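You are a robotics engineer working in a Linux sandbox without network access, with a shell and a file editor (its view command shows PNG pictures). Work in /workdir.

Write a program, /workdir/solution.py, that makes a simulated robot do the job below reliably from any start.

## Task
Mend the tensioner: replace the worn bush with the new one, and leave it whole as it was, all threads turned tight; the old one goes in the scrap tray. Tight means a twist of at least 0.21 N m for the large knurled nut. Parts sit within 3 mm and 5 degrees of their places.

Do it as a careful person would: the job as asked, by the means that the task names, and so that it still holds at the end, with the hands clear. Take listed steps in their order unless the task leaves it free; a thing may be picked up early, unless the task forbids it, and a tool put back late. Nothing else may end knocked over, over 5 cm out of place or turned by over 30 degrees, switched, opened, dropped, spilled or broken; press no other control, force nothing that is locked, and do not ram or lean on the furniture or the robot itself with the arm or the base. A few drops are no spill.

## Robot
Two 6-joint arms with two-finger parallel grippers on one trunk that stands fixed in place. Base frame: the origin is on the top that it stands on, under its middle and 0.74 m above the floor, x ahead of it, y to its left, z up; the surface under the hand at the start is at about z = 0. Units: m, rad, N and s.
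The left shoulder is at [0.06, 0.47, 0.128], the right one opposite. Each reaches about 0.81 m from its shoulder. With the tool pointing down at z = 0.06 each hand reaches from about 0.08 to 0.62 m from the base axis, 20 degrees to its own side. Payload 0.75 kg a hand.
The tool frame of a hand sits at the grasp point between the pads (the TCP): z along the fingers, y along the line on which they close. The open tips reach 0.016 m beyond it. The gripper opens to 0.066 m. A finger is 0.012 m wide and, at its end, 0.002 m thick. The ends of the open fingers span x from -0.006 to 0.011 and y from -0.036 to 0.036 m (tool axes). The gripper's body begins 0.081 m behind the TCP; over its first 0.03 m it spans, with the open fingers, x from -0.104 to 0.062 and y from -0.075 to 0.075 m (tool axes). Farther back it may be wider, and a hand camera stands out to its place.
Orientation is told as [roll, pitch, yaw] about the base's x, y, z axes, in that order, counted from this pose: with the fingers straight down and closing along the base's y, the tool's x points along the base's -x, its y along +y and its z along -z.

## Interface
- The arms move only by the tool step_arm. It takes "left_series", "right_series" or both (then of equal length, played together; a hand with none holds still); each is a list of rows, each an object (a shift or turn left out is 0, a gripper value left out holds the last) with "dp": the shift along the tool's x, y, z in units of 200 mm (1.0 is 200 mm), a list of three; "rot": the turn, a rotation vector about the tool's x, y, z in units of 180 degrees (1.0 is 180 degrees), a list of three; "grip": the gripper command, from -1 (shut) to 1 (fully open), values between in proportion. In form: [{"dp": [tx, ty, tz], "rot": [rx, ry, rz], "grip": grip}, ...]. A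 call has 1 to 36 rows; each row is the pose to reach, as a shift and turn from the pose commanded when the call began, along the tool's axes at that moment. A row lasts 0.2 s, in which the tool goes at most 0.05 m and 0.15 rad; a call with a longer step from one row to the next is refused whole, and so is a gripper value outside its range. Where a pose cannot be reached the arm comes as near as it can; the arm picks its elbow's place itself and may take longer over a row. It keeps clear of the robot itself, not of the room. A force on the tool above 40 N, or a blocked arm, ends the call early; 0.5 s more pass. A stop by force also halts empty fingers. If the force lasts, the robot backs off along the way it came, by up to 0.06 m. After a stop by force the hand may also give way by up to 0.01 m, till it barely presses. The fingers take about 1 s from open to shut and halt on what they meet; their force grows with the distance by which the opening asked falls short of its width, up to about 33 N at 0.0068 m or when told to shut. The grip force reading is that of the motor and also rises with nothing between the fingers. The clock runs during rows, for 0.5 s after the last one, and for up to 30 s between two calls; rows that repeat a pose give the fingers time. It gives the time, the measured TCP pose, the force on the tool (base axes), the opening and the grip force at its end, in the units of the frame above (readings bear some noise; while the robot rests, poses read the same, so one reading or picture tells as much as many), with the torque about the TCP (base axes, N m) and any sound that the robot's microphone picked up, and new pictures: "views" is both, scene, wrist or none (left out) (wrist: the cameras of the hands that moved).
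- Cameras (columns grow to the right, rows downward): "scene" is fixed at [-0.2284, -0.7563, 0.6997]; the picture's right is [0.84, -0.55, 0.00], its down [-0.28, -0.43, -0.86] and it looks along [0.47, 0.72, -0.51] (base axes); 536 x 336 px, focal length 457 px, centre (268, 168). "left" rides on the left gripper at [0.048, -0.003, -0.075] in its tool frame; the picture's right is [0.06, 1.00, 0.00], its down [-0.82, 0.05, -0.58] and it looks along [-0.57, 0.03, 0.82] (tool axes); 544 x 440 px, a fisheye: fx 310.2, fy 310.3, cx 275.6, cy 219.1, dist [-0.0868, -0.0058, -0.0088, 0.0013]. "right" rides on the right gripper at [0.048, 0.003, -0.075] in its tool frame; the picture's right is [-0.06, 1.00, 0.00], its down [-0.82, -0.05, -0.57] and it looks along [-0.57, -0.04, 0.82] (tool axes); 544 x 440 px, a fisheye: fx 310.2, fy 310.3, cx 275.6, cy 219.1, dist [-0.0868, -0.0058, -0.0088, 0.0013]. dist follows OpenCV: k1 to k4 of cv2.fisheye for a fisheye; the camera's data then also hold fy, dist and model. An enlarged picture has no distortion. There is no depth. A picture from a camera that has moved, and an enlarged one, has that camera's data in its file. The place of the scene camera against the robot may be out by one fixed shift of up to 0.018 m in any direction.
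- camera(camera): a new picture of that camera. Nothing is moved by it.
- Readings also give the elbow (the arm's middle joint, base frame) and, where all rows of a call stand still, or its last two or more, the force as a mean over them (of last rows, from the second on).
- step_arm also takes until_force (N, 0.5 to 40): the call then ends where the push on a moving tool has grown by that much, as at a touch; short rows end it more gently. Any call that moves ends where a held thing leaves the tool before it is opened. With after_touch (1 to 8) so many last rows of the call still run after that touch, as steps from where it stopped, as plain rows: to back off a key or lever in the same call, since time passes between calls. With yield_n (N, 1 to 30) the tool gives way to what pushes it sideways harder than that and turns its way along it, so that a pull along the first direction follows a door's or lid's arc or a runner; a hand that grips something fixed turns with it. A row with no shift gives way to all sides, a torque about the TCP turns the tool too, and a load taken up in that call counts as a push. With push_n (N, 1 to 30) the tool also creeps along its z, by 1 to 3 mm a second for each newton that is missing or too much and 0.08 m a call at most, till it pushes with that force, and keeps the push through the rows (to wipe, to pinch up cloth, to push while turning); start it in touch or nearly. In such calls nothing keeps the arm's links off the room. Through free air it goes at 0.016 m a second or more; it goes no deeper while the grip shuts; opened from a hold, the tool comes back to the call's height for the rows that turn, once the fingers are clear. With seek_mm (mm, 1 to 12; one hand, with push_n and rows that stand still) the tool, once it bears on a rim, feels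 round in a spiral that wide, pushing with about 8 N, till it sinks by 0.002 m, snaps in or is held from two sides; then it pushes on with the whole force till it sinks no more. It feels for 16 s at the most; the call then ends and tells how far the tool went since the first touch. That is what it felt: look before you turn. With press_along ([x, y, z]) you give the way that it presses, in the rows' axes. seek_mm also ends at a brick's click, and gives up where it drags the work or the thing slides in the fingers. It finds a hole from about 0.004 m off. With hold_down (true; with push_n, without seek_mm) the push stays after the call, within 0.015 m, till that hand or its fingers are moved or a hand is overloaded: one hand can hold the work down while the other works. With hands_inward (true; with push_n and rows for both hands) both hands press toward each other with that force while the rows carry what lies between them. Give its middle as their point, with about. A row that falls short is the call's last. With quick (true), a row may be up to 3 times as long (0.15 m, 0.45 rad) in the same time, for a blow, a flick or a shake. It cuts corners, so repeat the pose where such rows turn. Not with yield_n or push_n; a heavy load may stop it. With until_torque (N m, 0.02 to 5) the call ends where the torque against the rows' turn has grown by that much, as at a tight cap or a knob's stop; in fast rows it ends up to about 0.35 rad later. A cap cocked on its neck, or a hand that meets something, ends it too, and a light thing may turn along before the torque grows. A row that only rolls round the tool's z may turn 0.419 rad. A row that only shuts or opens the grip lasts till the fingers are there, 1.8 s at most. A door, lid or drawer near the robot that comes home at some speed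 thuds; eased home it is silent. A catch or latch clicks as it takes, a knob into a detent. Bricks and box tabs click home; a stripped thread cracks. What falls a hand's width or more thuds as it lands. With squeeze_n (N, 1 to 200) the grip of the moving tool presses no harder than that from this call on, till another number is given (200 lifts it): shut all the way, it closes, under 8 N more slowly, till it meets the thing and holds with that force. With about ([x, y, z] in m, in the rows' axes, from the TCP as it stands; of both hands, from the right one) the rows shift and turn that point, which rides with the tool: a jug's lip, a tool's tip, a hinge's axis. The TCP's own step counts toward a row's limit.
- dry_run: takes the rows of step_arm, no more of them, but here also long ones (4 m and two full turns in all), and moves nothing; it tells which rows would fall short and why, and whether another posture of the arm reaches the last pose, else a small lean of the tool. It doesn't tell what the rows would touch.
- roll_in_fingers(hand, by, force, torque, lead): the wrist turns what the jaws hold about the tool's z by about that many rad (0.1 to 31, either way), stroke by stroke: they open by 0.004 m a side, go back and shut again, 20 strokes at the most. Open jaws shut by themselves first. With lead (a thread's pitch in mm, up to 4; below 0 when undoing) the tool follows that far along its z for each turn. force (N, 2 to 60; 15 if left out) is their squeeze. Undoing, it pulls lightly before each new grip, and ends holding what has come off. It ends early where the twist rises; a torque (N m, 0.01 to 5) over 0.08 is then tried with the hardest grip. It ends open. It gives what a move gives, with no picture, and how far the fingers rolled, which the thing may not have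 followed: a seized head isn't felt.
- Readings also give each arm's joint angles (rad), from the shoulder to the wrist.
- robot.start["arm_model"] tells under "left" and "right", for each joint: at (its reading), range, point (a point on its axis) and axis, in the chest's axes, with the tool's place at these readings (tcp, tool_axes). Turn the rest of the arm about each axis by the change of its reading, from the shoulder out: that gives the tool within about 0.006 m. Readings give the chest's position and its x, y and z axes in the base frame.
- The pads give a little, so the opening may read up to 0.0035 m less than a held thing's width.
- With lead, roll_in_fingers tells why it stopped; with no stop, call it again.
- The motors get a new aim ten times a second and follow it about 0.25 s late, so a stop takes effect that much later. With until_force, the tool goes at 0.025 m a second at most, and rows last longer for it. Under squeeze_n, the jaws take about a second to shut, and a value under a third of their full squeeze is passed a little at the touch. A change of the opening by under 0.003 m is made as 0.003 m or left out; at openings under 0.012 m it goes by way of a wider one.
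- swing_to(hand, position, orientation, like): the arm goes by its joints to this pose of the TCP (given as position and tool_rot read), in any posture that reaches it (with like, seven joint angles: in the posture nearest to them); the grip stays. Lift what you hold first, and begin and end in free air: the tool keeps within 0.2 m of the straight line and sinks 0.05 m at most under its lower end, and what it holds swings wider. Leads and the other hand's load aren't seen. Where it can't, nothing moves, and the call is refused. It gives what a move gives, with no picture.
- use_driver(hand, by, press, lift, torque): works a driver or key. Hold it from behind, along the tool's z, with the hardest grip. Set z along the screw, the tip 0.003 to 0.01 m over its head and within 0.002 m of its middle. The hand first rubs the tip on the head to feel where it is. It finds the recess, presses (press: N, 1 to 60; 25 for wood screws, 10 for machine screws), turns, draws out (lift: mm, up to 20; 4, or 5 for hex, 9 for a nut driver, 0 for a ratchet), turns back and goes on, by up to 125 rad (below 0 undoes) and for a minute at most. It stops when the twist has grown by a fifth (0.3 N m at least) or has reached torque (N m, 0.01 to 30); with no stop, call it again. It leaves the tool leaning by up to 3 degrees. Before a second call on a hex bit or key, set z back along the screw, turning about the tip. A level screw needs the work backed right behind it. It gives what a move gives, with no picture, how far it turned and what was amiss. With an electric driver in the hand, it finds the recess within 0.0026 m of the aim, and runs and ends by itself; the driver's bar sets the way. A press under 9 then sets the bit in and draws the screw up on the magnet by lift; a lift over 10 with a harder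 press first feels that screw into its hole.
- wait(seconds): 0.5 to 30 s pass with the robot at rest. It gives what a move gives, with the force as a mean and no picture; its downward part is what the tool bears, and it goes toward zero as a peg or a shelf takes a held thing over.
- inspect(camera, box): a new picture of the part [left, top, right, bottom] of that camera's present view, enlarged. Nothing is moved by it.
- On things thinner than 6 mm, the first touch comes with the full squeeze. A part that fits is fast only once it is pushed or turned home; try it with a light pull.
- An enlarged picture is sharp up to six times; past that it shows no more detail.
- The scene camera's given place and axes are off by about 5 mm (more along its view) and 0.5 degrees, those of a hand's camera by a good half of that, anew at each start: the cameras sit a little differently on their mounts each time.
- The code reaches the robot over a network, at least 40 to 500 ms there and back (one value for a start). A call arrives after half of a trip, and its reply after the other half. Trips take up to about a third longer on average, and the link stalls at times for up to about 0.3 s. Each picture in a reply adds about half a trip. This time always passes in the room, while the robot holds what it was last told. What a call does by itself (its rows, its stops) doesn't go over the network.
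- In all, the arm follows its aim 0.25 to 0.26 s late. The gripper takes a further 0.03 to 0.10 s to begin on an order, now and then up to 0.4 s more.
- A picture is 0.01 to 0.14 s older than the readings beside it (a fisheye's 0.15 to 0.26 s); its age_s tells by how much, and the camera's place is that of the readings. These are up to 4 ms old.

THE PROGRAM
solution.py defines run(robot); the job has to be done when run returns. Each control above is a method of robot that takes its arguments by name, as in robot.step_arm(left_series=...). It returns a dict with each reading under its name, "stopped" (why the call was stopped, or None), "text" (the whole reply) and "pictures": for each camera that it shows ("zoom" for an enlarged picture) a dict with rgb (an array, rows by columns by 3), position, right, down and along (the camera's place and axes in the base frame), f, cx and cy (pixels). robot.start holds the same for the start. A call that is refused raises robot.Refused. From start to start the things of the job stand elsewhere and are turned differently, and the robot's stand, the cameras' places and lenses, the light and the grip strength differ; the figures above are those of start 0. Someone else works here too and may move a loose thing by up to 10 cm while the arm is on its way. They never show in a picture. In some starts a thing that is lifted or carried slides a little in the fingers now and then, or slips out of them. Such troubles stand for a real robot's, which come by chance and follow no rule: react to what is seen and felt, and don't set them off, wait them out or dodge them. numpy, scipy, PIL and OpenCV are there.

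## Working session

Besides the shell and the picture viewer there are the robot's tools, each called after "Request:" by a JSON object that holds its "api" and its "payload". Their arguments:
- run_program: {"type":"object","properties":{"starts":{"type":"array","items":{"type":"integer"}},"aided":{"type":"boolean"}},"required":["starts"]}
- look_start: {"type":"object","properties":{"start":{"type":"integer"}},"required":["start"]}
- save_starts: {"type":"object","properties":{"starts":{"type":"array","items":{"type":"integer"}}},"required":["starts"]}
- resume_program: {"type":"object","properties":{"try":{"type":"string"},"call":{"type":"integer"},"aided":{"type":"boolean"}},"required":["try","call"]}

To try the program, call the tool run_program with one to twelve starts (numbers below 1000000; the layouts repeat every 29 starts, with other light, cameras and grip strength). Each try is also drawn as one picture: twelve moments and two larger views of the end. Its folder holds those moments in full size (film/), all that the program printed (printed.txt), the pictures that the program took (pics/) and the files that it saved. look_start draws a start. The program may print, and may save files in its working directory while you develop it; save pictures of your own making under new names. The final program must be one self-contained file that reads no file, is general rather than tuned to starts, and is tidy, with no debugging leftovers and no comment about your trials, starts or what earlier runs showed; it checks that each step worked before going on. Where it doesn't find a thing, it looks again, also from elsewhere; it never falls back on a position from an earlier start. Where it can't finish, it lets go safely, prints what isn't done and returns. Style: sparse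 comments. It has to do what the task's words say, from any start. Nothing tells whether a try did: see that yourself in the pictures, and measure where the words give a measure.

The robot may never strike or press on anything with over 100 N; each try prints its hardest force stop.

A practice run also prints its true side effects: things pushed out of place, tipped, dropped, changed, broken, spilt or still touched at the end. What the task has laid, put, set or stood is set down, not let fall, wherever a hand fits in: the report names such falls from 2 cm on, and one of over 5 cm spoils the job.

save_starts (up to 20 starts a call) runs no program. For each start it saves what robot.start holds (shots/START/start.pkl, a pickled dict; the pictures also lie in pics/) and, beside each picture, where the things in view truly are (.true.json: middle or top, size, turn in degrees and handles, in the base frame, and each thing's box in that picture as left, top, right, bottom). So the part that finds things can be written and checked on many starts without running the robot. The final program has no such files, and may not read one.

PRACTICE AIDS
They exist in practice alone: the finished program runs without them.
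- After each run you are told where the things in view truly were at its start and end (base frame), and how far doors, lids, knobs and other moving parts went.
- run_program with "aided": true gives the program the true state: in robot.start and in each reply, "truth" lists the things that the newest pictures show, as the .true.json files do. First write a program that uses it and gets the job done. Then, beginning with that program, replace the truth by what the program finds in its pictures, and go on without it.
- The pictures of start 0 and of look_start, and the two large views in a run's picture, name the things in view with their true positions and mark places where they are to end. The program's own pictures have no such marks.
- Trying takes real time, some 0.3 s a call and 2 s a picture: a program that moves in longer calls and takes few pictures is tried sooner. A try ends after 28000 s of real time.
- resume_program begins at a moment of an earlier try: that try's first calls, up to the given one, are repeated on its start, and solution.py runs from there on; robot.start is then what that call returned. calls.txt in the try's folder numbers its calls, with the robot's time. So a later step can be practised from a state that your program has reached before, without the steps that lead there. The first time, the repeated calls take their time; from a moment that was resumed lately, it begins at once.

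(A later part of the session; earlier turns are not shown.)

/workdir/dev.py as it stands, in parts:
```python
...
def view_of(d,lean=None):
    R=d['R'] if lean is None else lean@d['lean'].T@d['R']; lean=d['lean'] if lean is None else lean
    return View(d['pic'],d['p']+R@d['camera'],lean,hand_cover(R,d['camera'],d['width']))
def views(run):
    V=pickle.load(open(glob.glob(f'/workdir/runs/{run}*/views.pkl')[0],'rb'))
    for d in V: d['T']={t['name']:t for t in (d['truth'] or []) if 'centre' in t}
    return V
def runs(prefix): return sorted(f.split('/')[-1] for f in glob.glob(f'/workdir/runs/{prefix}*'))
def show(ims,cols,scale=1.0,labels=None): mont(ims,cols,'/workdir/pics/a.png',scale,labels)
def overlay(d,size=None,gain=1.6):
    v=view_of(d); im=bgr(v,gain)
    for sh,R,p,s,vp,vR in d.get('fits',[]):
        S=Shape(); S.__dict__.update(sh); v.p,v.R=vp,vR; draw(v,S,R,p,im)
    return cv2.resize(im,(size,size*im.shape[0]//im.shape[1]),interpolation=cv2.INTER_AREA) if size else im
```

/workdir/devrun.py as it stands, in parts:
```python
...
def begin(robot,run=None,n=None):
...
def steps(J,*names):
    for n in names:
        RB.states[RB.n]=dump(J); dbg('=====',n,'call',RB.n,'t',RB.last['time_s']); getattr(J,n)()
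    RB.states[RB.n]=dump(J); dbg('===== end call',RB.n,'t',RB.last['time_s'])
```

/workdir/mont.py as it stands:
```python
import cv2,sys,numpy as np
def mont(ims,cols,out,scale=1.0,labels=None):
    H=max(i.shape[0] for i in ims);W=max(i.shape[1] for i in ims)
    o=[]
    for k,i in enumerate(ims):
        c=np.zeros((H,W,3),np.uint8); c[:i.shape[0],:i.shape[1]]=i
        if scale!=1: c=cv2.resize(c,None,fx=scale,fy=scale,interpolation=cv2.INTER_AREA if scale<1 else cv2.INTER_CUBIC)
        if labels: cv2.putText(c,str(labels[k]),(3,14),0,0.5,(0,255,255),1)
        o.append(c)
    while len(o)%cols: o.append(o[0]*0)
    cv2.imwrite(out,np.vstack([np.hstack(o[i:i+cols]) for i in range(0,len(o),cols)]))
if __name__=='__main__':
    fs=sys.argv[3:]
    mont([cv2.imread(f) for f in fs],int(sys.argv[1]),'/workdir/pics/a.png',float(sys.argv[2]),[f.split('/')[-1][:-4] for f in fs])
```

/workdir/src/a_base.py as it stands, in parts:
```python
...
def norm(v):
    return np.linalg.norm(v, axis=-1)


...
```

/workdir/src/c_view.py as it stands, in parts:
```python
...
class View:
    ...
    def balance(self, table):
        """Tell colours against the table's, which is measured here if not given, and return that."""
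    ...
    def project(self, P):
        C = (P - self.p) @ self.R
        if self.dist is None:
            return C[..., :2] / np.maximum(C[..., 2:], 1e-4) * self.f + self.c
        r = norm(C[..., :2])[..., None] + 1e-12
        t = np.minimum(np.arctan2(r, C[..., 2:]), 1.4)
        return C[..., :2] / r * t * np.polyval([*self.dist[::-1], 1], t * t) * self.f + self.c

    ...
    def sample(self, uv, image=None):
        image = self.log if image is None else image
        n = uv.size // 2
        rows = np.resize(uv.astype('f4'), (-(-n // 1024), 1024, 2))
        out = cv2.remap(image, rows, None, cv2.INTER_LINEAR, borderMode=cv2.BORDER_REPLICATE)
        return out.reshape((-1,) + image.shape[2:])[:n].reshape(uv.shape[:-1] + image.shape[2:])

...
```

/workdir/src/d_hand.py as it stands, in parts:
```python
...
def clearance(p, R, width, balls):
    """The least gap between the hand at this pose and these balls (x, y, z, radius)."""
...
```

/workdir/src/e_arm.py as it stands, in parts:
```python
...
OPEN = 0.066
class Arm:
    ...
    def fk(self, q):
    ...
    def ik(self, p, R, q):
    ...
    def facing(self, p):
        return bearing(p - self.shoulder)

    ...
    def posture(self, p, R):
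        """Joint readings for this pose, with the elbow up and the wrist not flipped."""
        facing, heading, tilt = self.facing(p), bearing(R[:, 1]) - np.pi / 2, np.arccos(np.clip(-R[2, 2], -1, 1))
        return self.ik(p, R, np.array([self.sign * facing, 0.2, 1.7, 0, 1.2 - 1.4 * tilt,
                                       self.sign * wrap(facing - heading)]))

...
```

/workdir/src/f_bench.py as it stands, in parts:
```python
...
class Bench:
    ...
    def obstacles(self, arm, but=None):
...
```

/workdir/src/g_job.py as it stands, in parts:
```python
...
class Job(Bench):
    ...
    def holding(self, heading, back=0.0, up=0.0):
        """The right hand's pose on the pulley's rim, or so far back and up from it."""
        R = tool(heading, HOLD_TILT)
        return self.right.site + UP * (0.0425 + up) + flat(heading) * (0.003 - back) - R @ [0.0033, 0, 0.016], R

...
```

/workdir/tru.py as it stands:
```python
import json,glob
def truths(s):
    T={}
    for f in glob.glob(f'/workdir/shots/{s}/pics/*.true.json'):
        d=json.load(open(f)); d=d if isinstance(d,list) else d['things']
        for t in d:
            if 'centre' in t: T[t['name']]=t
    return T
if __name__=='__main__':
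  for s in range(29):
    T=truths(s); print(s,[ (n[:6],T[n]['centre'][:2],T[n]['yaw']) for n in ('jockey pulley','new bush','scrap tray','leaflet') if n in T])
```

View /workdir/pics/a.png

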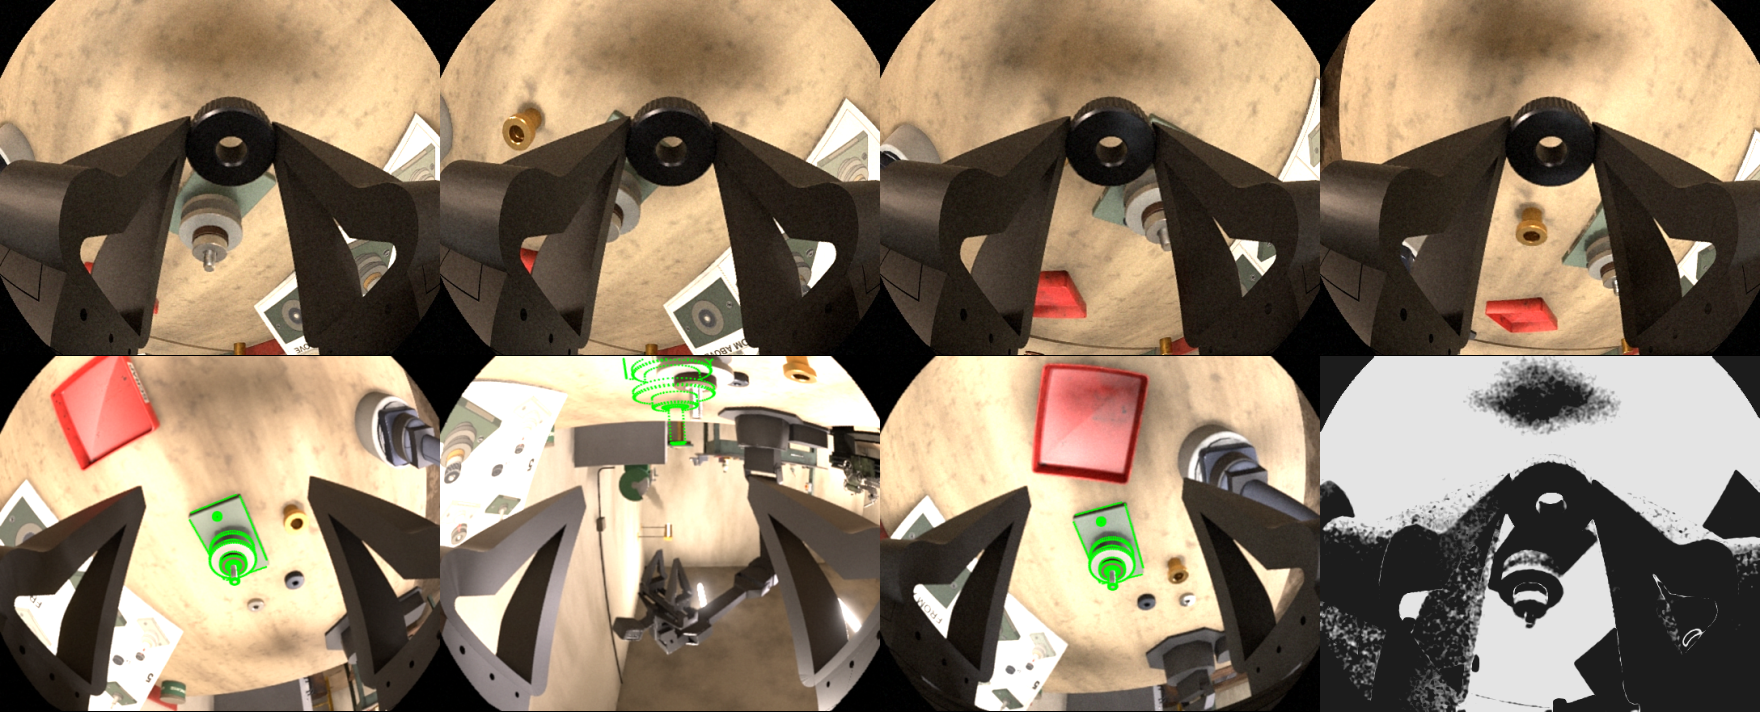

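```bash
cd /workdir
python3 - <<'EOF'
from dev import *
V=views('027_start35'); 
ims=[overlay(d,400) for d in [V[i] for i in (15,18,39,41,44,52,54,61,63)]+V[-3:]]
show(ims,4)
import collections
S=collections.defaultdict(list)
for r in runs('027'):
    V=views(r); tab={}
    for d in V:
        v=view_of(d); tab[d['side']]=v.balance(tab.get(d['side']))
        for sh,R,p,s,vp,vR in d.get('fits',[]):
            P=sh['pieces']
            if sh['plate'] or s<0.45 or d['held']: continue
            a=np.linspace(0,6.28,30); W=p+np.c_[np.cos(a)*.012,np.sin(a)*.012,0*a+P[0,2]]
            t=np.median(v.sample(v.project(W),v.tint),0)
            k={14:'nut',10:'collar',33:'bush'}[int(round(P[0,2]*1e3))]
            S[k].append(t)
for k in S: print(k,np.array(S[k]).round(2).tolist())
V=views('027_start14'); v=view_of(V[-4]); v.balance(view_of(V[0]).balance(None)); t=v.tint[10:110,200:350].reshape(-1,3)
for lo in np.arange(-1,0.3,0.2): 
    m=(t[:,2]>lo)&(t[:,2]<lo+0.2)
    if m.sum()>20: print('%.1f'%lo,t[m].mean(0),t[m].std(0))
EOF
```

```text
nut [[-0.15000000596046448, -0.25999999046325684, -1.5499999523162842], [-0.15000000596046448, -0.27000001072883606, -1.4900000095367432], [-0.1599999964237213, -0.27000001072883606, -1.559999942779541]]
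collar [[-0.09000000357627869, -0.15000000596046448, -0.6000000238418579], [-0.15000000596046448, -0.23000000417232513, 0.699999988079071], [-0.10000000149011612, -0.1599999964237213, -0.10000000149011612], [-0.10999999940395355, -0.1599999964237213, 0.009999999776482582], [-0.05999999865889549, -0.10000000149011612, -0.800000011920929], [-0.09000000357627869, -0.14000000059604645, -0.5600000023841858]]
bush [[0.10999999940395355, 0.30000001192092896, -0.3799999952316284], [0.10000000149011612, 0.30000001192092896, -0.4099999964237213], [0.10999999940395355, 0.3199999928474426, -0.7300000190734863], [0.10999999940395355, 0.33000001311302185, -0.5299999713897705], [0.10999999940395355, 0.3100000023841858, -0.5600000023841858], [0.10999999940395355, 0.30000001192092896, -0.3100000023841858], [0.10999999940395355, 0.3100000023841858, -0.6499999761581421], [0.11999999731779099, 0.3400000035762787, -0.75], [0.10999999940395355, 0.28999999165534973, -0.4300000071525574], [0.11999999731779099, 0.029999999329447746, -1.1399999856948853], [0.11999999731779099, 0.029999999329447746, -1.1699999570846558], [0.11999999731779099, 0.03999999910593033, -1.25], [0.12999999523162842, 0.05999999865889549, -1.25], [0.12999999523162842, 0.05999999865889549, -1.0199999809265137], [0.09000000357627869, 0.2800000011920929, -0.009999999776482582], [0.15000000596046448, 0.38999998569488525, -1.1200000047683716], [0.1599999964237213, 0.4300000071525574, -0.9399999976158142]]
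-0.6 [ 0.06  0.08 -0.46] [0.01 0.02 0.04]
-0.4 [ 0.03  0.04 -0.31] [0.01 0.02 0.05]
-0.2 [ 0.01  0.01 -0.14] [0.01 0.01 0.04]
```

View /workdir/pics/a.png

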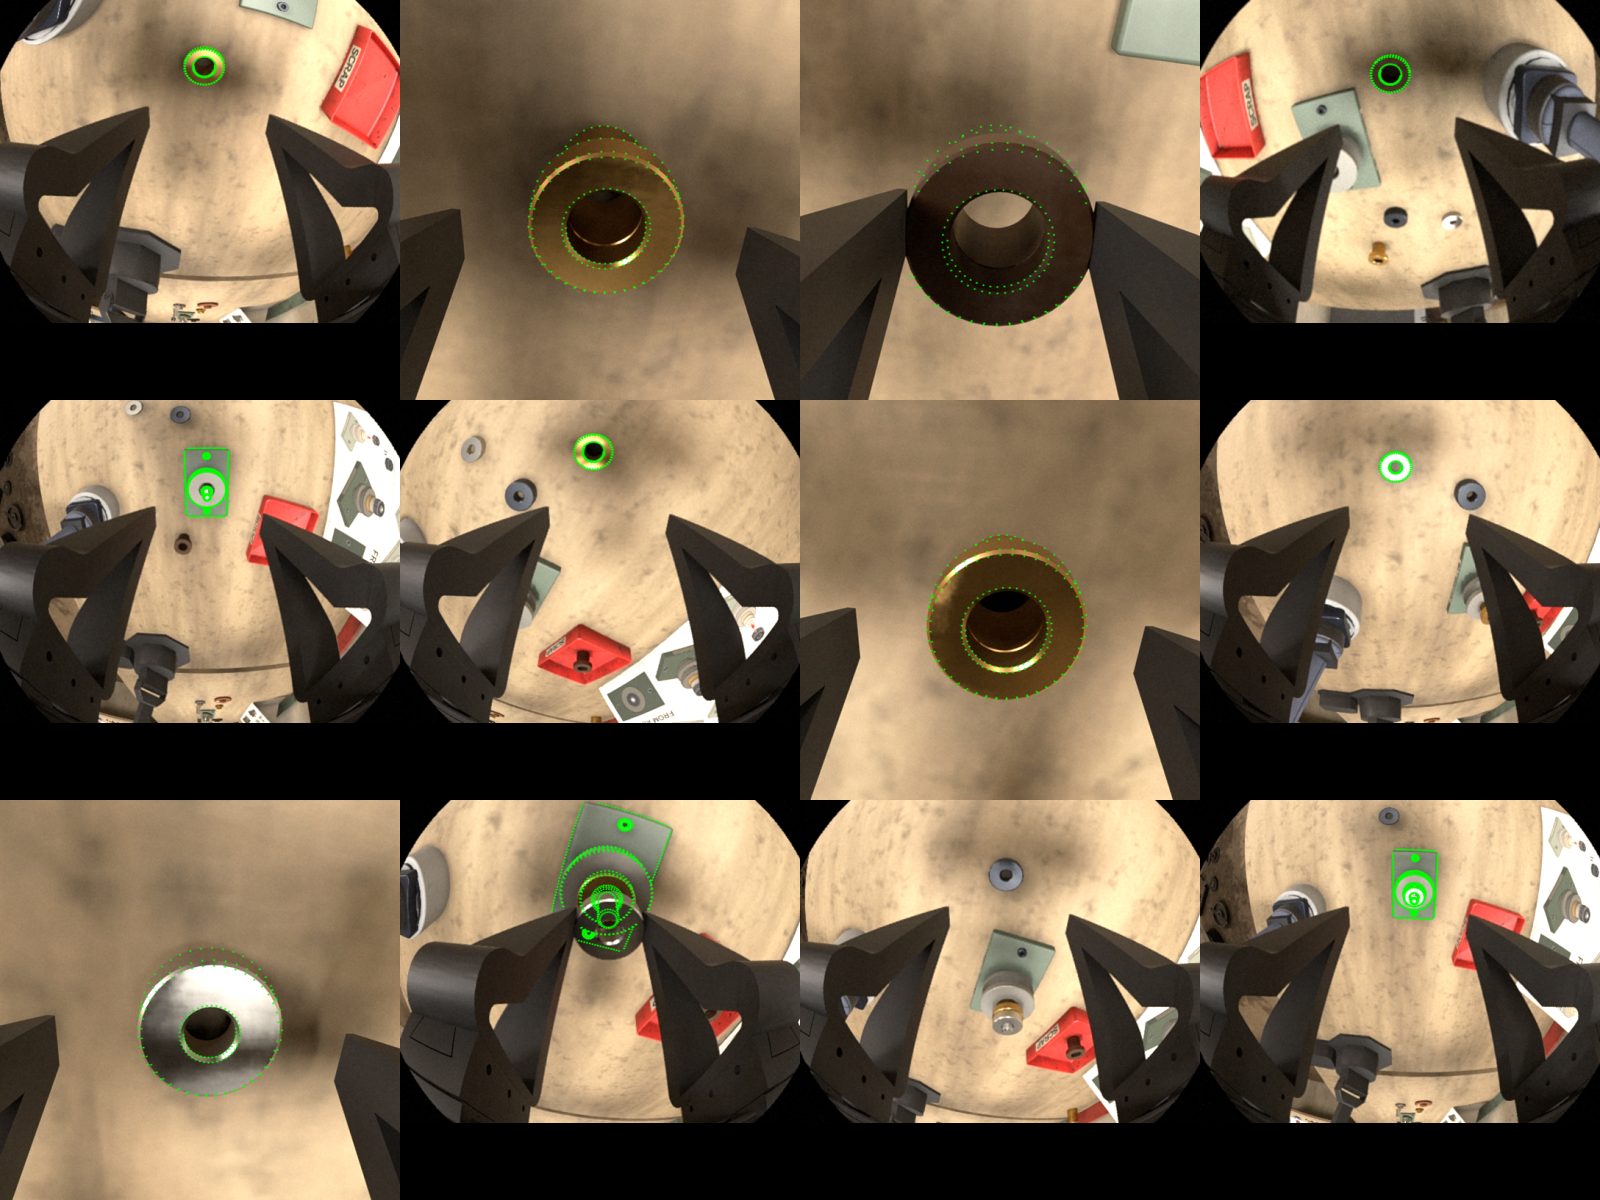

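```bash
cd /workdir && cat > t4.py <<'EOF'
from dev import *
from tru import truths
class Rb: pass
rb=Rb(); rb.start=pickle.load(open('shots/14/start.pkl','rb')); J=Job(rb)
extra={0:([.139,-.085],-115),11:([.01,-.254],-75),13:([.021,-.157],-87)}
for s in range(29):
    T=truths(s); c=np.r_[T['jockey pulley']['centre'][:2],0]
    if 'scrap tray' in T: t,y=T['scrap tray']['centre'][:2],T['scrap tray']['yaw']
    elif s in extra: t,y=extra[s]
    else: continue
    J.right.site=c; J.tray=(np.r_[t,0],np.radians(y)); J.new.place=None
    B=J.obstacles(J.right); f=J.right.facing(c)
    sw=np.radians(np.arange(-60,61,10))
    g=[min(clearance(*J.holding(f+x,*at),OPEN,B) for at in[(0,0)])*1e3 for x in sw]
    g2=[min(clearance(*J.holding(f+x,*at),OPEN,B) for at in[(0,0),(0.03,0)])*1e3 for x in sw]
    if max(g2[2:-2])<28: print(s,c[:2],int(np.degrees(f)),np.round(g).astype(int),np.round(g2[2:-2]).astype(int))
for x in np.radians([-60,-40,40,60]):
  for c in([.16,.09,0],[.26,.09,0],[.11,-.01,0],[.31,.04,0]):
    J.right.site=c=np.array(c); p,R=J.holding(J.right.facing(c)+x); A=J.right
    q=A.posture(*J.holding(A.facing(c))); 
    for t in np.linspace(0,1,10): q=A.ik(*J.holding(A.facing(c)+x*t),q)
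    print(int(np.degrees(x)),c[:2],q,norm(A.fk(q)[0]-p)<1e-4)
EOF
python3 t4.py
```

```text
0 [0.16 0.09] 79 [-42 -42 -42 -14  -8  -8  -8  -8  -6   4  15  15  16] [-42 -26 -26  -8  -8  -8  -8  -8   1]
1 [0.26 0.09] 70 [ 4  7  6 31 38 35 34 32 32 33 32 32 34] [-15  26  28  24  23  20  16  15  16]
5 [0.26 0.09] 70 [ 4  7  6 20 23 17 11 11 17 23 20 22 34] [-15  15   2  -8  -8  -8  11  15  15]
9 [0.16 0.09] 79 [-42 -42 -42 -14  -5   3  21  27  27  27  28  27  28] [-42 -26 -26  -2  18  14   5   2   1]
15 [0.21 0.09] 74 [-38 -36 -24  10  30  25  25  25  24  24  24  25  25] [-28   7  16  16  16  12  -5  -5  -5]
24 [0.06 0.09] 89 [-45 -45 -47 -47 -45 -45 -45 -36 -18  -8   1  11  16] [-47 -47 -45 -47 -45 -36 -18  -8   1]
25 [0.26 0.09] 70 [ 4  7  6  2 -8 -8 -8  0 13 11 15 22 31] [-15  -8  -8  -8  -8  -8   4   5  13]
26 [0.16 0.09] 79 [-42 -42 -42 -14  -5   3  21  26  24  24  25  22  22] [-42 -26 -26  -2  20  17  16   5  -2]
28 [0.31 0.04] 63 [41 35 24 16 11 11 12  7 -8 -8 -8 -8 -8] [24 16 11  3  3  5 -8 -8 -8]
-59 [0.16 0.09] [ 1.75  0.81  1.4   1.73 -1.25 -0.99] True
-59 [0.26 0.09] [ 1.57  0.88  1.25  1.75 -1.25 -1.07] True
-59 [ 0.11 -0.01] [ 1.91  0.58  1.89  1.72 -1.28 -0.71] True
-59 [0.31 0.04] [ 1.47  0.81  1.4   1.73 -1.25 -0.98] True
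-40 [0.16 0.09] [ 1.7   0.65  1.74  1.37 -0.96 -0.79] True
-40 [0.26 0.09] [ 1.51  0.71  1.62  1.4  -0.93 -0.86] True
-40 [ 0.11 -0.01] [ 1.86  0.45  2.17  1.31 -1.06 -0.54] True
-40 [0.31 0.04] [ 1.42  0.65  1.74  1.37 -0.96 -0.78] True
40 [0.16 0.09] [ 1.09  0.65  1.74 -1.37 -0.96  0.78] True
40 [0.26 0.09] [ 0.94  0.71  1.62 -1.4  -0.93  0.86] True
40 [ 0.11 -0.01] [ 1.07  0.45  2.17 -1.31 -1.06  0.53] True
40 [0.31 0.04] [ 0.81  0.65  1.74 -1.37 -0.96  0.78] True
59 [0.16 0.09] [ 1.04  0.81  1.4  -1.73 -1.25  0.98] True
59 [0.26 0.09] [ 0.89  0.88  1.25 -1.75 -1.25  1.07] True
59 [ 0.11 -0.01] [ 1.01  0.58  1.89 -1.72 -1.28  0.71] True
59 [0.31 0.04] [ 0.76  0.81  1.4  -1.73 -1.25  0.98] True
```

```bash
cd /workdir; ls; wc -l src/*; cat src/a_base.py src/b_shapes.py src/c_view.py
```

```text
an1.py
an10.py
an11.py
an12.py
an2.py
an3.py
an4.py
an5.py
an6.py
an7.py
an8.py
an9.py
armlib.py
dev.py
devlib.py
devrun.py
exp.py
exp1.py
explib.py
geo0.py
kin.py
mk.sh
mont.py
ov.py
pics
plot.py
poses.pkl
runs
shots
solution.py
src
src_old
start0
t1.py
t2.py
t3.py
t4.py
tfit.py
tru.py
vis.py
   67 src/a_base.py
   73 src/b_shapes.py
  203 src/c_view.py
   55 src/d_hand.py
  191 src/e_arm.py
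  245 src/f_bench.py
  256 src/g_job.py
 1090 total
"""Replace the tensioner's worn bush with the new one and put the worn one in the scrap tray."""
import cv2
import numpy as np
from scipy.spatial.transform import Rotation

MM = 1e-3
UP = np.array([0.0, 0.0, 1.0])
EYE = np.eye(3)


class Failed(Exception):
    pass


class Dropped(Exception):
    pass


def turn(w):
    return Rotation.from_rotvec(w).as_matrix()


def turn_of(R):
    return Rotation.from_matrix(R).as_rotvec()


def ortho(M):
    u, _, v = np.linalg.svd(M)
    return u @ v


def norm(v):
    return np.linalg.norm(v, axis=-1)


def unit(v):
    return v / (norm(v)[..., None] + 1e-12)


def flat(angle):
    return np.array([np.cos(angle), np.sin(angle), 0.0])


def bearing(v):
    return np.arctan2(v[1], v[0])


def wrap(angle):
    return (angle + np.pi) % (2 * np.pi) - np.pi


def grid(span, step, heights=(0,)):
    g = np.arange(-span, span + step / 2, step)
    return np.stack(np.meshgrid(g, g, heights), -1).reshape(-1, 3)


def upright(axis):
    """The least turn that stands this axis up."""
    w = np.cross(axis, UP)
    return turn(unit(w) * np.arctan2(norm(w), axis[2]))


def tool(heading, tilt=0.0):
    """Tool axes with the fingers down, raised by tilt toward heading, and closing level across it."""
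    return turn(UP * heading) @ turn([0, -tilt, 0]) @ np.diag([-1.0, 1.0, -1.0])


# ---------------------------------------------------------------- shapes

class Shape:
    """Upright round pieces (radius, foot, top, chamfer, bore radius, y) in mm, on a plate if given."""

    def __init__(self, *pieces, plate=None):
        self.pieces = np.array([p + (0,) * (6 - len(p)) for p in pieces], float).reshape(-1, 6) * MM
        self.plate = plate

    def edges(self, eye):
        """Points and tangents of the edges seen from eye, with the number of their piece (plate: -1)."""
        out = []

        def add(P, T, k):
            out.append((P, np.broadcast_to(T, P.shape), np.full(len(P), k)))

        for k, (r, foot, top, ch, bore, y) in enumerate(self.pieces):
            mid = np.array([0, y, 0])
            to = eye - mid
            a = bearing(to) + np.linspace(0, 2 * np.pi, int(18 + r / MM * 1.6), endpoint=False)
            out_, along = np.c_[np.cos(a), np.sin(a), 0 * a], np.c_[-np.sin(a), np.cos(a), 0 * a]
            near = out_ @ to > r
            every = np.ones(len(a), bool)
            rings = [(r - ch, top, every), (r, top - ch, every), (r, foot + ch, near)]
            if bore:
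                rings += [(bore + ch, top, every), (bore, top - ch, out_ @ to < bore)]
            for radius, z, seen in rings:
                add(mid + out_[seen] * radius + UP * z, along[seen], k)
            if norm(to[:2]) > 1.3 * r:
                for side in (-1, 1):
                    z = np.arange(foot + 2 * MM, top - 1.9 * MM, 2.5 * MM)
                    add(mid + r * flat(bearing(to) + side * np.arccos(r / norm(to[:2]))) + np.outer(z, UP), UP, k)
        if self.plate:
            half = np.array(self.plate) * MM
            for axis, side in ((0, -1), (0, 1), (1, -1), (1, 1)):
                s = np.arange(-half[1 - axis] + 4 * MM, half[1 - axis] - 3 * MM, 2.5 * MM)
                z = 0 if eye[axis] * side > half[axis] else half[2]
                add(np.outer(s, EYE[1 - axis]) + EYE[axis] * side * half[axis] + UP * z, EYE[1 - axis], -1)
        P, T, K = (np.concatenate(x) for x in zip(*out))
        seen = ~self.hides(P, eye)
        return P[seen], T[seen], K[seen]

    def hides(self, P, eye):
        hidden, D = np.zeros(len(P), bool), eye - P
        dz = np.where(abs(D[:, 2]) < 1e-6, 1e-6, D[:, 2])
        for r, foot, top, ch, bore, y in self.pieces:
            Q = P[:, :2] - [0, y]
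            t0, t1 = np.sort([(foot + ch / 2 - P[:, 2]) / dz, (top - ch / 2 - P[:, 2]) / dz], axis=0)
            t0, t1 = np.maximum(t0, 0), np.minimum(t1, 1)
            t = np.clip(-(Q * D[:, :2]).sum(1) / (D[:, :2] ** 2 + 1e-12).sum(1), t0, t1)
            in_bore = (norm(Q) < bore + ch) & (P[:, 2] > top - 1.5 * ch)
            hidden |= (t1 > t0) & (norm(Q + t[:, None] * D[:, :2]) < r - ch / 2) & ~in_bore
        return hidden


def raised(piece, dz):
    return (piece[0], piece[1] + dz, piece[2] + dz) + piece[3:]


PLATE = (35, 60, 11.5)
BOLTS = [(5, 11.5, 17, 0.6, 2.2, y) for y in (-48, 48)]
SPINDLE = [(5, 59, 87, 1), (8, 24, 60, 1)]
PULLEY = [(29, 44, 50, 0.8), (29, 24, 30, 0.8), (20, 30, 44, 0.8)]
FLANGE, BARREL = (16, 24, 33, 0.8, 8.25), (11, 0, 24.5, 0.8)
COLLAR, NUT = (15, 0, 10, 0.8, 5.5), (16, 0, 14, 1, 5)
STACK = [raised(FLANGE, 26), raised(COLLAR, 60), raised(NUT, 70)]


def tensioner(parts):
    """The tensioner with so many of bush, collar and nut on it."""
    return Shape(*SPINDLE, *BOLTS, *PULLEY, *STACK[:parts], plate=PLATE)


# ---------------------------------------------------------------- pictures

BENCH = grid(0.2, 0.01) + [0.15, 0, 0]


class View:
    """A picture with its camera, whose place and lean may be corrected; covers tells what the hand hides."""

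    def __init__(self, picture, place=None, lean=EYE, covers=None):
        self.rgb = picture['rgb']
        self.p = np.array(picture['position'], float) if place is None else place
        self.R = lean @ ortho(np.column_stack([picture['right'], picture['down'], picture['along']]))
        self.f = np.array([picture['f'], picture.get('fy', picture['f'])])
        self.c = np.array([picture['cx'], picture['cy']]) - 0.5
        self.dist = picture.get('dist')
        self.size = np.array(self.rgb.shape[1::-1])
        self.covers = covers
        self.log = np.log(cv2.GaussianBlur(self.rgb.astype('f4'), (0, 0), 0.9) + 8)
        self.tint = None

    def balance(self, table):
        """Tell colours against the table's, which is measured here if not given, and return that."""
        soft = cv2.GaussianBlur(self.log, (0, 0), 0.8)
        tint = np.dstack([soft[..., :2] - soft[..., 1:], soft.mean(2)])
        if table is None:
            table = np.median(self.sample(self.project(BENCH[self.shows(BENCH)]), tint), 0)
        some = tint[::4, ::4].reshape(-1, 3)
        alike = some[(norm(some[:, :2] - table[:2]) < 0.05) & (some[:, 2] > table[2] - 0.9)]
        self.tint = tint - (np.median(alike, 0) if len(alike) > 0.1 * len(some) else table)
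        return table

    def colour(self, name):
        """From -1 to 1, how surely each pixel has this colour."""
        red, yellow, light = np.moveaxis(self.tint, 2, 0)
        margins = {'table': [0.075 - np.hypot(red, yellow), (light + 1.2) / 4],
                   'green': [-red - 0.09],
                   'red': [red - 0.2, 0.15 - yellow],
                   'brass': [yellow - 0.16, 0.4 - red],
                   'brown': [red - 0.08, (-light - 0.3) / 4, yellow + 0.1],
                   'black': [(-light - 0.85) / 4, 0.06 - red],
                   'steel': [-yellow - 0.05, 0.06 - red, (light + 1.0) / 4]}[name]
        return np.clip(np.min(margins, 0) / 0.03, -1, 1).astype('f4')

    def plan(self, name, G):
        """That colour at the points of a square grid; 0 where they are out of sight."""
        side = int(np.sqrt(len(G)))
        return (self.sample(self.project(G), self.colour(name)) * self.shows(G)).reshape(side, side)

    def search(self, name, half, near, span, cell=2 * MM):
        """Up to three (score, place, yaw) of a level ring or oblong of this colour and half size on bare table."""
        G, K = grid(span + 1.4 * max(half), cell) + near, grid(round(1.5 * max(half) / cell + 9) * cell, cell)
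        inside, around, side = self.plan(name, G), self.plan('table', G), int(np.sqrt(len(K)))
        yaws, scores = np.radians(np.arange(-90, 90, 6) if len(half) == 2 else [0]), []
        for yaw in yaws:
            rim = (abs(K @ turn(UP * yaw))[:, :2] - half).max(1) if len(half) == 2 else norm(K) - half
            core, ring = (rim < -1.5 * MM) & (rim > -0.45 * max(half)), (rim > 5 * MM) & (rim < 15 * MM)
            scores.append(sum(cv2.filter2D(image, -1, (on * weight / on.sum()).reshape(side, side)).ravel()
                              for image, on, weight in ((inside, core, 0.6), (around, ring, 0.4))))
        score, found = np.where(norm(G - near) < span, np.max(scores, 0), -1), []
        for _ in range(3):
            i = score.argmax()
            found.append((score[i], G[i], yaws[np.argmax([s[i] for s in scores])]))
            score[norm(G - G[i]) < 1.5 * max(half)] = -1
        return found

    def project(self, P):
        C = (P - self.p) @ self.R
        if self.dist is None:
            return C[..., :2] / np.maximum(C[..., 2:], 1e-4) * self.f + self.c
        r = norm(C[..., :2])[..., None] + 1e-12
        t = np.minimum(np.arctan2(r, C[..., 2:]), 1.4)
        return C[..., :2] / r * t * np.polyval([*self.dist[::-1], 1], t * t) * self.f + self.c

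    def shows(self, P):
        uv = self.project(P)
        ok = ((uv > 3) & (uv < self.size - 4)).all(-1)
        if self.dist is not None:
            ok &= norm(uv - self.c) < 0.92 * self.f[0]
        return ok & ~self.covers(P - self.p) if self.covers else ok

    def sample(self, uv, image=None):
        image = self.log if image is None else image
        n = uv.size // 2
        rows = np.resize(uv.astype('f4'), (-(-n // 1024), 1024, 2))
        out = cv2.remap(image, rows, None, cv2.INTER_LINEAR, borderMode=cv2.BORDER_REPLICATE)
        return out.reshape((-1,) + image.shape[2:])[:n].reshape(uv.shape[:-1] + image.shape[2:])

    def scale(self, p):
        return self.f[0] / norm(p - self.p)

    def outline(self, shape, R, p, only=None):
        """The shape's visible edge points at this pose, their pixels and their normals there."""
        P, T, K = shape.edges(R.T @ (self.p - p))
        W = P @ R.T + p
        ok = self.shows(W) & (True if only is None else only(K))
        P, W, T, K = P[ok], W[ok], T[ok], K[ok]
        uv = self.project(W)
        d = unit(self.project(W + T @ R.T * 1e-5) - uv)
        return P, K, uv, np.c_[d[:, 1], -d[:, 0]]

    def strength(self, uv, n, gap, image=None):
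        g = norm(self.sample(uv + gap * n, image) - self.sample(uv - gap * n, image))
        return g * g / (g * g + 0.15 ** 2)

    def slide(self, shape, R, p, shifts, step, only=None):
        """For each shift, how well the shape then lies on the picture's edges."""
        P, _, uv, n = self.outline(shape, R, p, only)
        if len(P) < 12:
            return np.zeros(len(shifts))
        every = len(P) // 120 + 1
        W, n = (P @ R.T + p)[::every] + shifts[:, None], n[::every]
        blur = max(0.5, 0.4 * step * self.scale(p))
        image, uv, gap = cv2.GaussianBlur(self.log, (0, 0), blur), self.project(W), 1 + blur
        s = self.strength(uv, n, gap, image) - self.strength(uv, n[:, ::-1] * [1, -1], gap, image)
        return (s * self.shows(W)).mean(1)

    def across(self, p, span, step, depths=(0,)):
        """Shifts of p across the line of sight, at these depths along it."""
        z = unit(p - self.p)
        x = unit(np.cross(self.R[:, 1], z))
        return grid(span, step, depths) @ np.array([x, np.cross(z, x), z])

    def crossings(self, uv, n, reach):
        """Offsets along n and strengths of the four clearest edges near each point."""
        k = np.arange(-np.ceil(reach) - 2, np.ceil(reach) + 2.1)
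        line = uv[:, None] + k[:, None] * n[:, None]
        t = n[:, None, ::-1] * [1.5, -1.5]
        profile = (self.sample(line - t) + self.sample(line) + self.sample(line + t)) / 3
        g = norm(profile[:, 2:] - profile[:, :-2])
        a, b, c = g[:, :-2], g[:, 1:-1], g[:, 2:]
        off = k[2:-2] + 0.5 * (a - c) / np.minimum(a - 2 * b + c, -1e-6)
        peak = np.where((b >= a) & (b > c), b * b / (b * b + 0.1 ** 2), 0)
        best = np.argsort(-peak, 1)[:, :4]
        return np.take_along_axis(off, best, 1), np.take_along_axis(peak, best, 1)

    def fit(self, shape, R, p, reaches, prior, only=None):
        """Pull the shape onto the picture's edges. prior: rotation, place and their six spreads in its axes."""
        R0, p0, spread = prior
        axes = np.kron(np.eye(2), R0)
        stiff = axes @ np.diag(1 / np.square(spread)) @ axes.T
        score = 0.0
        for reach in reaches:
            P, _, uv, n = self.outline(shape, R, p, only)
            if len(P) < 12:
                return R, p, 0.0
            px = MM * self.scale(p)
            off, peak = self.crossings(uv, n, max(3, reach * px))
            Q = P @ R.T
            J = np.column_stack([((self.project(Q + p + 1e-6 * a) - uv) * n).sum(1) * 1e6 for a in EYE])
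            J = np.hstack([J, np.cross(Q, J)])
            x, pull = np.zeros(6), np.r_[p0 - p, turn_of(R0 @ R.T)]
            for sigma in np.maximum(np.geomspace(0.5, 0.2, 6) * reach * px, 0.8):
                e = off - (J @ x)[:, None]
                w = peak * np.exp(-0.5 * (e / sigma) ** 2)
                score = w.max(1).mean()
                w = w / (w.sum(1, keepdims=True) + 0.3) / (0.7 * px) ** 2
                x += np.linalg.solve(J.T @ (J * w.sum(1)[:, None]) + stiff, J.T @ (w * e).sum(1) + stiff @ (pull - x))
            R, p = turn(x[3:]) @ R, p + x[:3]
        return R, p, score


def match_hue(view, hue, inside, outside, shifts):
    """For each shift, how well the points inside have the hue and the points outside do not."""
    score = 0.0
    for P, sign in ((inside, 0.5), (outside, -0.5)):
        W = P + shifts[:, None]
        score = score + sign * (view.sample(view.project(W), hue) * view.shows(W)).sum(1) / max(len(P), 1)
    return score


def fit_tensioner(view, parts, R, p):
    """The tensioner's pose in a hand's picture, from a guess good to some centimetres and degrees."""
    shape, green, G = tensioner(parts), view.colour('green'), grid(0.075, 0.0075, [0.012])
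    rim = np.maximum(abs(G[:, 0]) - 0.035, abs(G[:, 1]) - 0.06)
    R1, p1 = R, p
    for span, step, yaws in ((0.05, 0.005, [0]), (0.008, 0.002, np.radians([-8, -4, 0, 4, 8]))):
        on = (rim < -MM) & ~shape.hides(G, R.T @ (view.p - p1))
        off = ~on & (rim < 0.012) & (abs(rim) > MM)
        D, Rs = grid(span, step) @ R.T, [R @ turn(UP * yaw) for yaw in yaws]
        score = np.array([match_hue(view, green, G[on] @ r.T + p1, G[off] @ r.T + p1, D) for r in Rs])
        i, j = np.unravel_index(score.argmax(), score.shape)
        R1, p1 = Rs[i], p1 + D[j]
    prior = (R, p, [0.03, 0.03, 0.015, 0.06, 0.06, 0.06])
    R2, p2, _ = view.fit(shape, R1, p1, [6, 4, 2], prior, lambda k: k < 0)
    tries = []
    for Rs, ps in ((R, p), (R1, p1), (R2, p2)):
        D = view.across(ps + UP * 0.05, 0.012, 1.5 * MM, np.arange(-12, 13, 6) * MM)
        d = D[np.argmax(view.slide(shape, Rs, ps, D, 1.5 * MM, lambda k: (k >= 0) & (k != 2) & (k != 3)))]
        tries.append((Rs, ps + d))
    lean = turn(np.cross(R2[:, 2], d) / 0.04)
    tries += [(R, p), (R2, p2), (lean @ R2, p2 + 0.012 * (R2 - lean @ R2)[:, 2])]
    R1, p1, _ = max((view.fit(shape, *t, [4, 2.5, 1.2], prior) for t in tries), key=lambda f: f[2])
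    return view.fit(shape, R1, p1, [2, 1, 0.6], prior)


def fit_part(view, shape, R, p, spread):
    """The pose of a loose part, from a guess good to these spreads."""
    prior, tries = (R, p, spread), []
    for depth in np.linspace(-1.5, 1.5, 5) * spread[2]:
        D = view.across(p + R[:, 2] * shape.pieces[:, 2].max(), 7 * MM, MM, [depth])
        start = p + D[np.argmax(view.slide(shape, R, p, D, MM))]
        tries.append(view.fit(shape, R, start, [2, 1.2, 0.7], prior))
    return max(tries, key=lambda f: f[2] - 0.01 * ((f[1] - p) @ R[:, 2] / spread[2]) ** 2)
```

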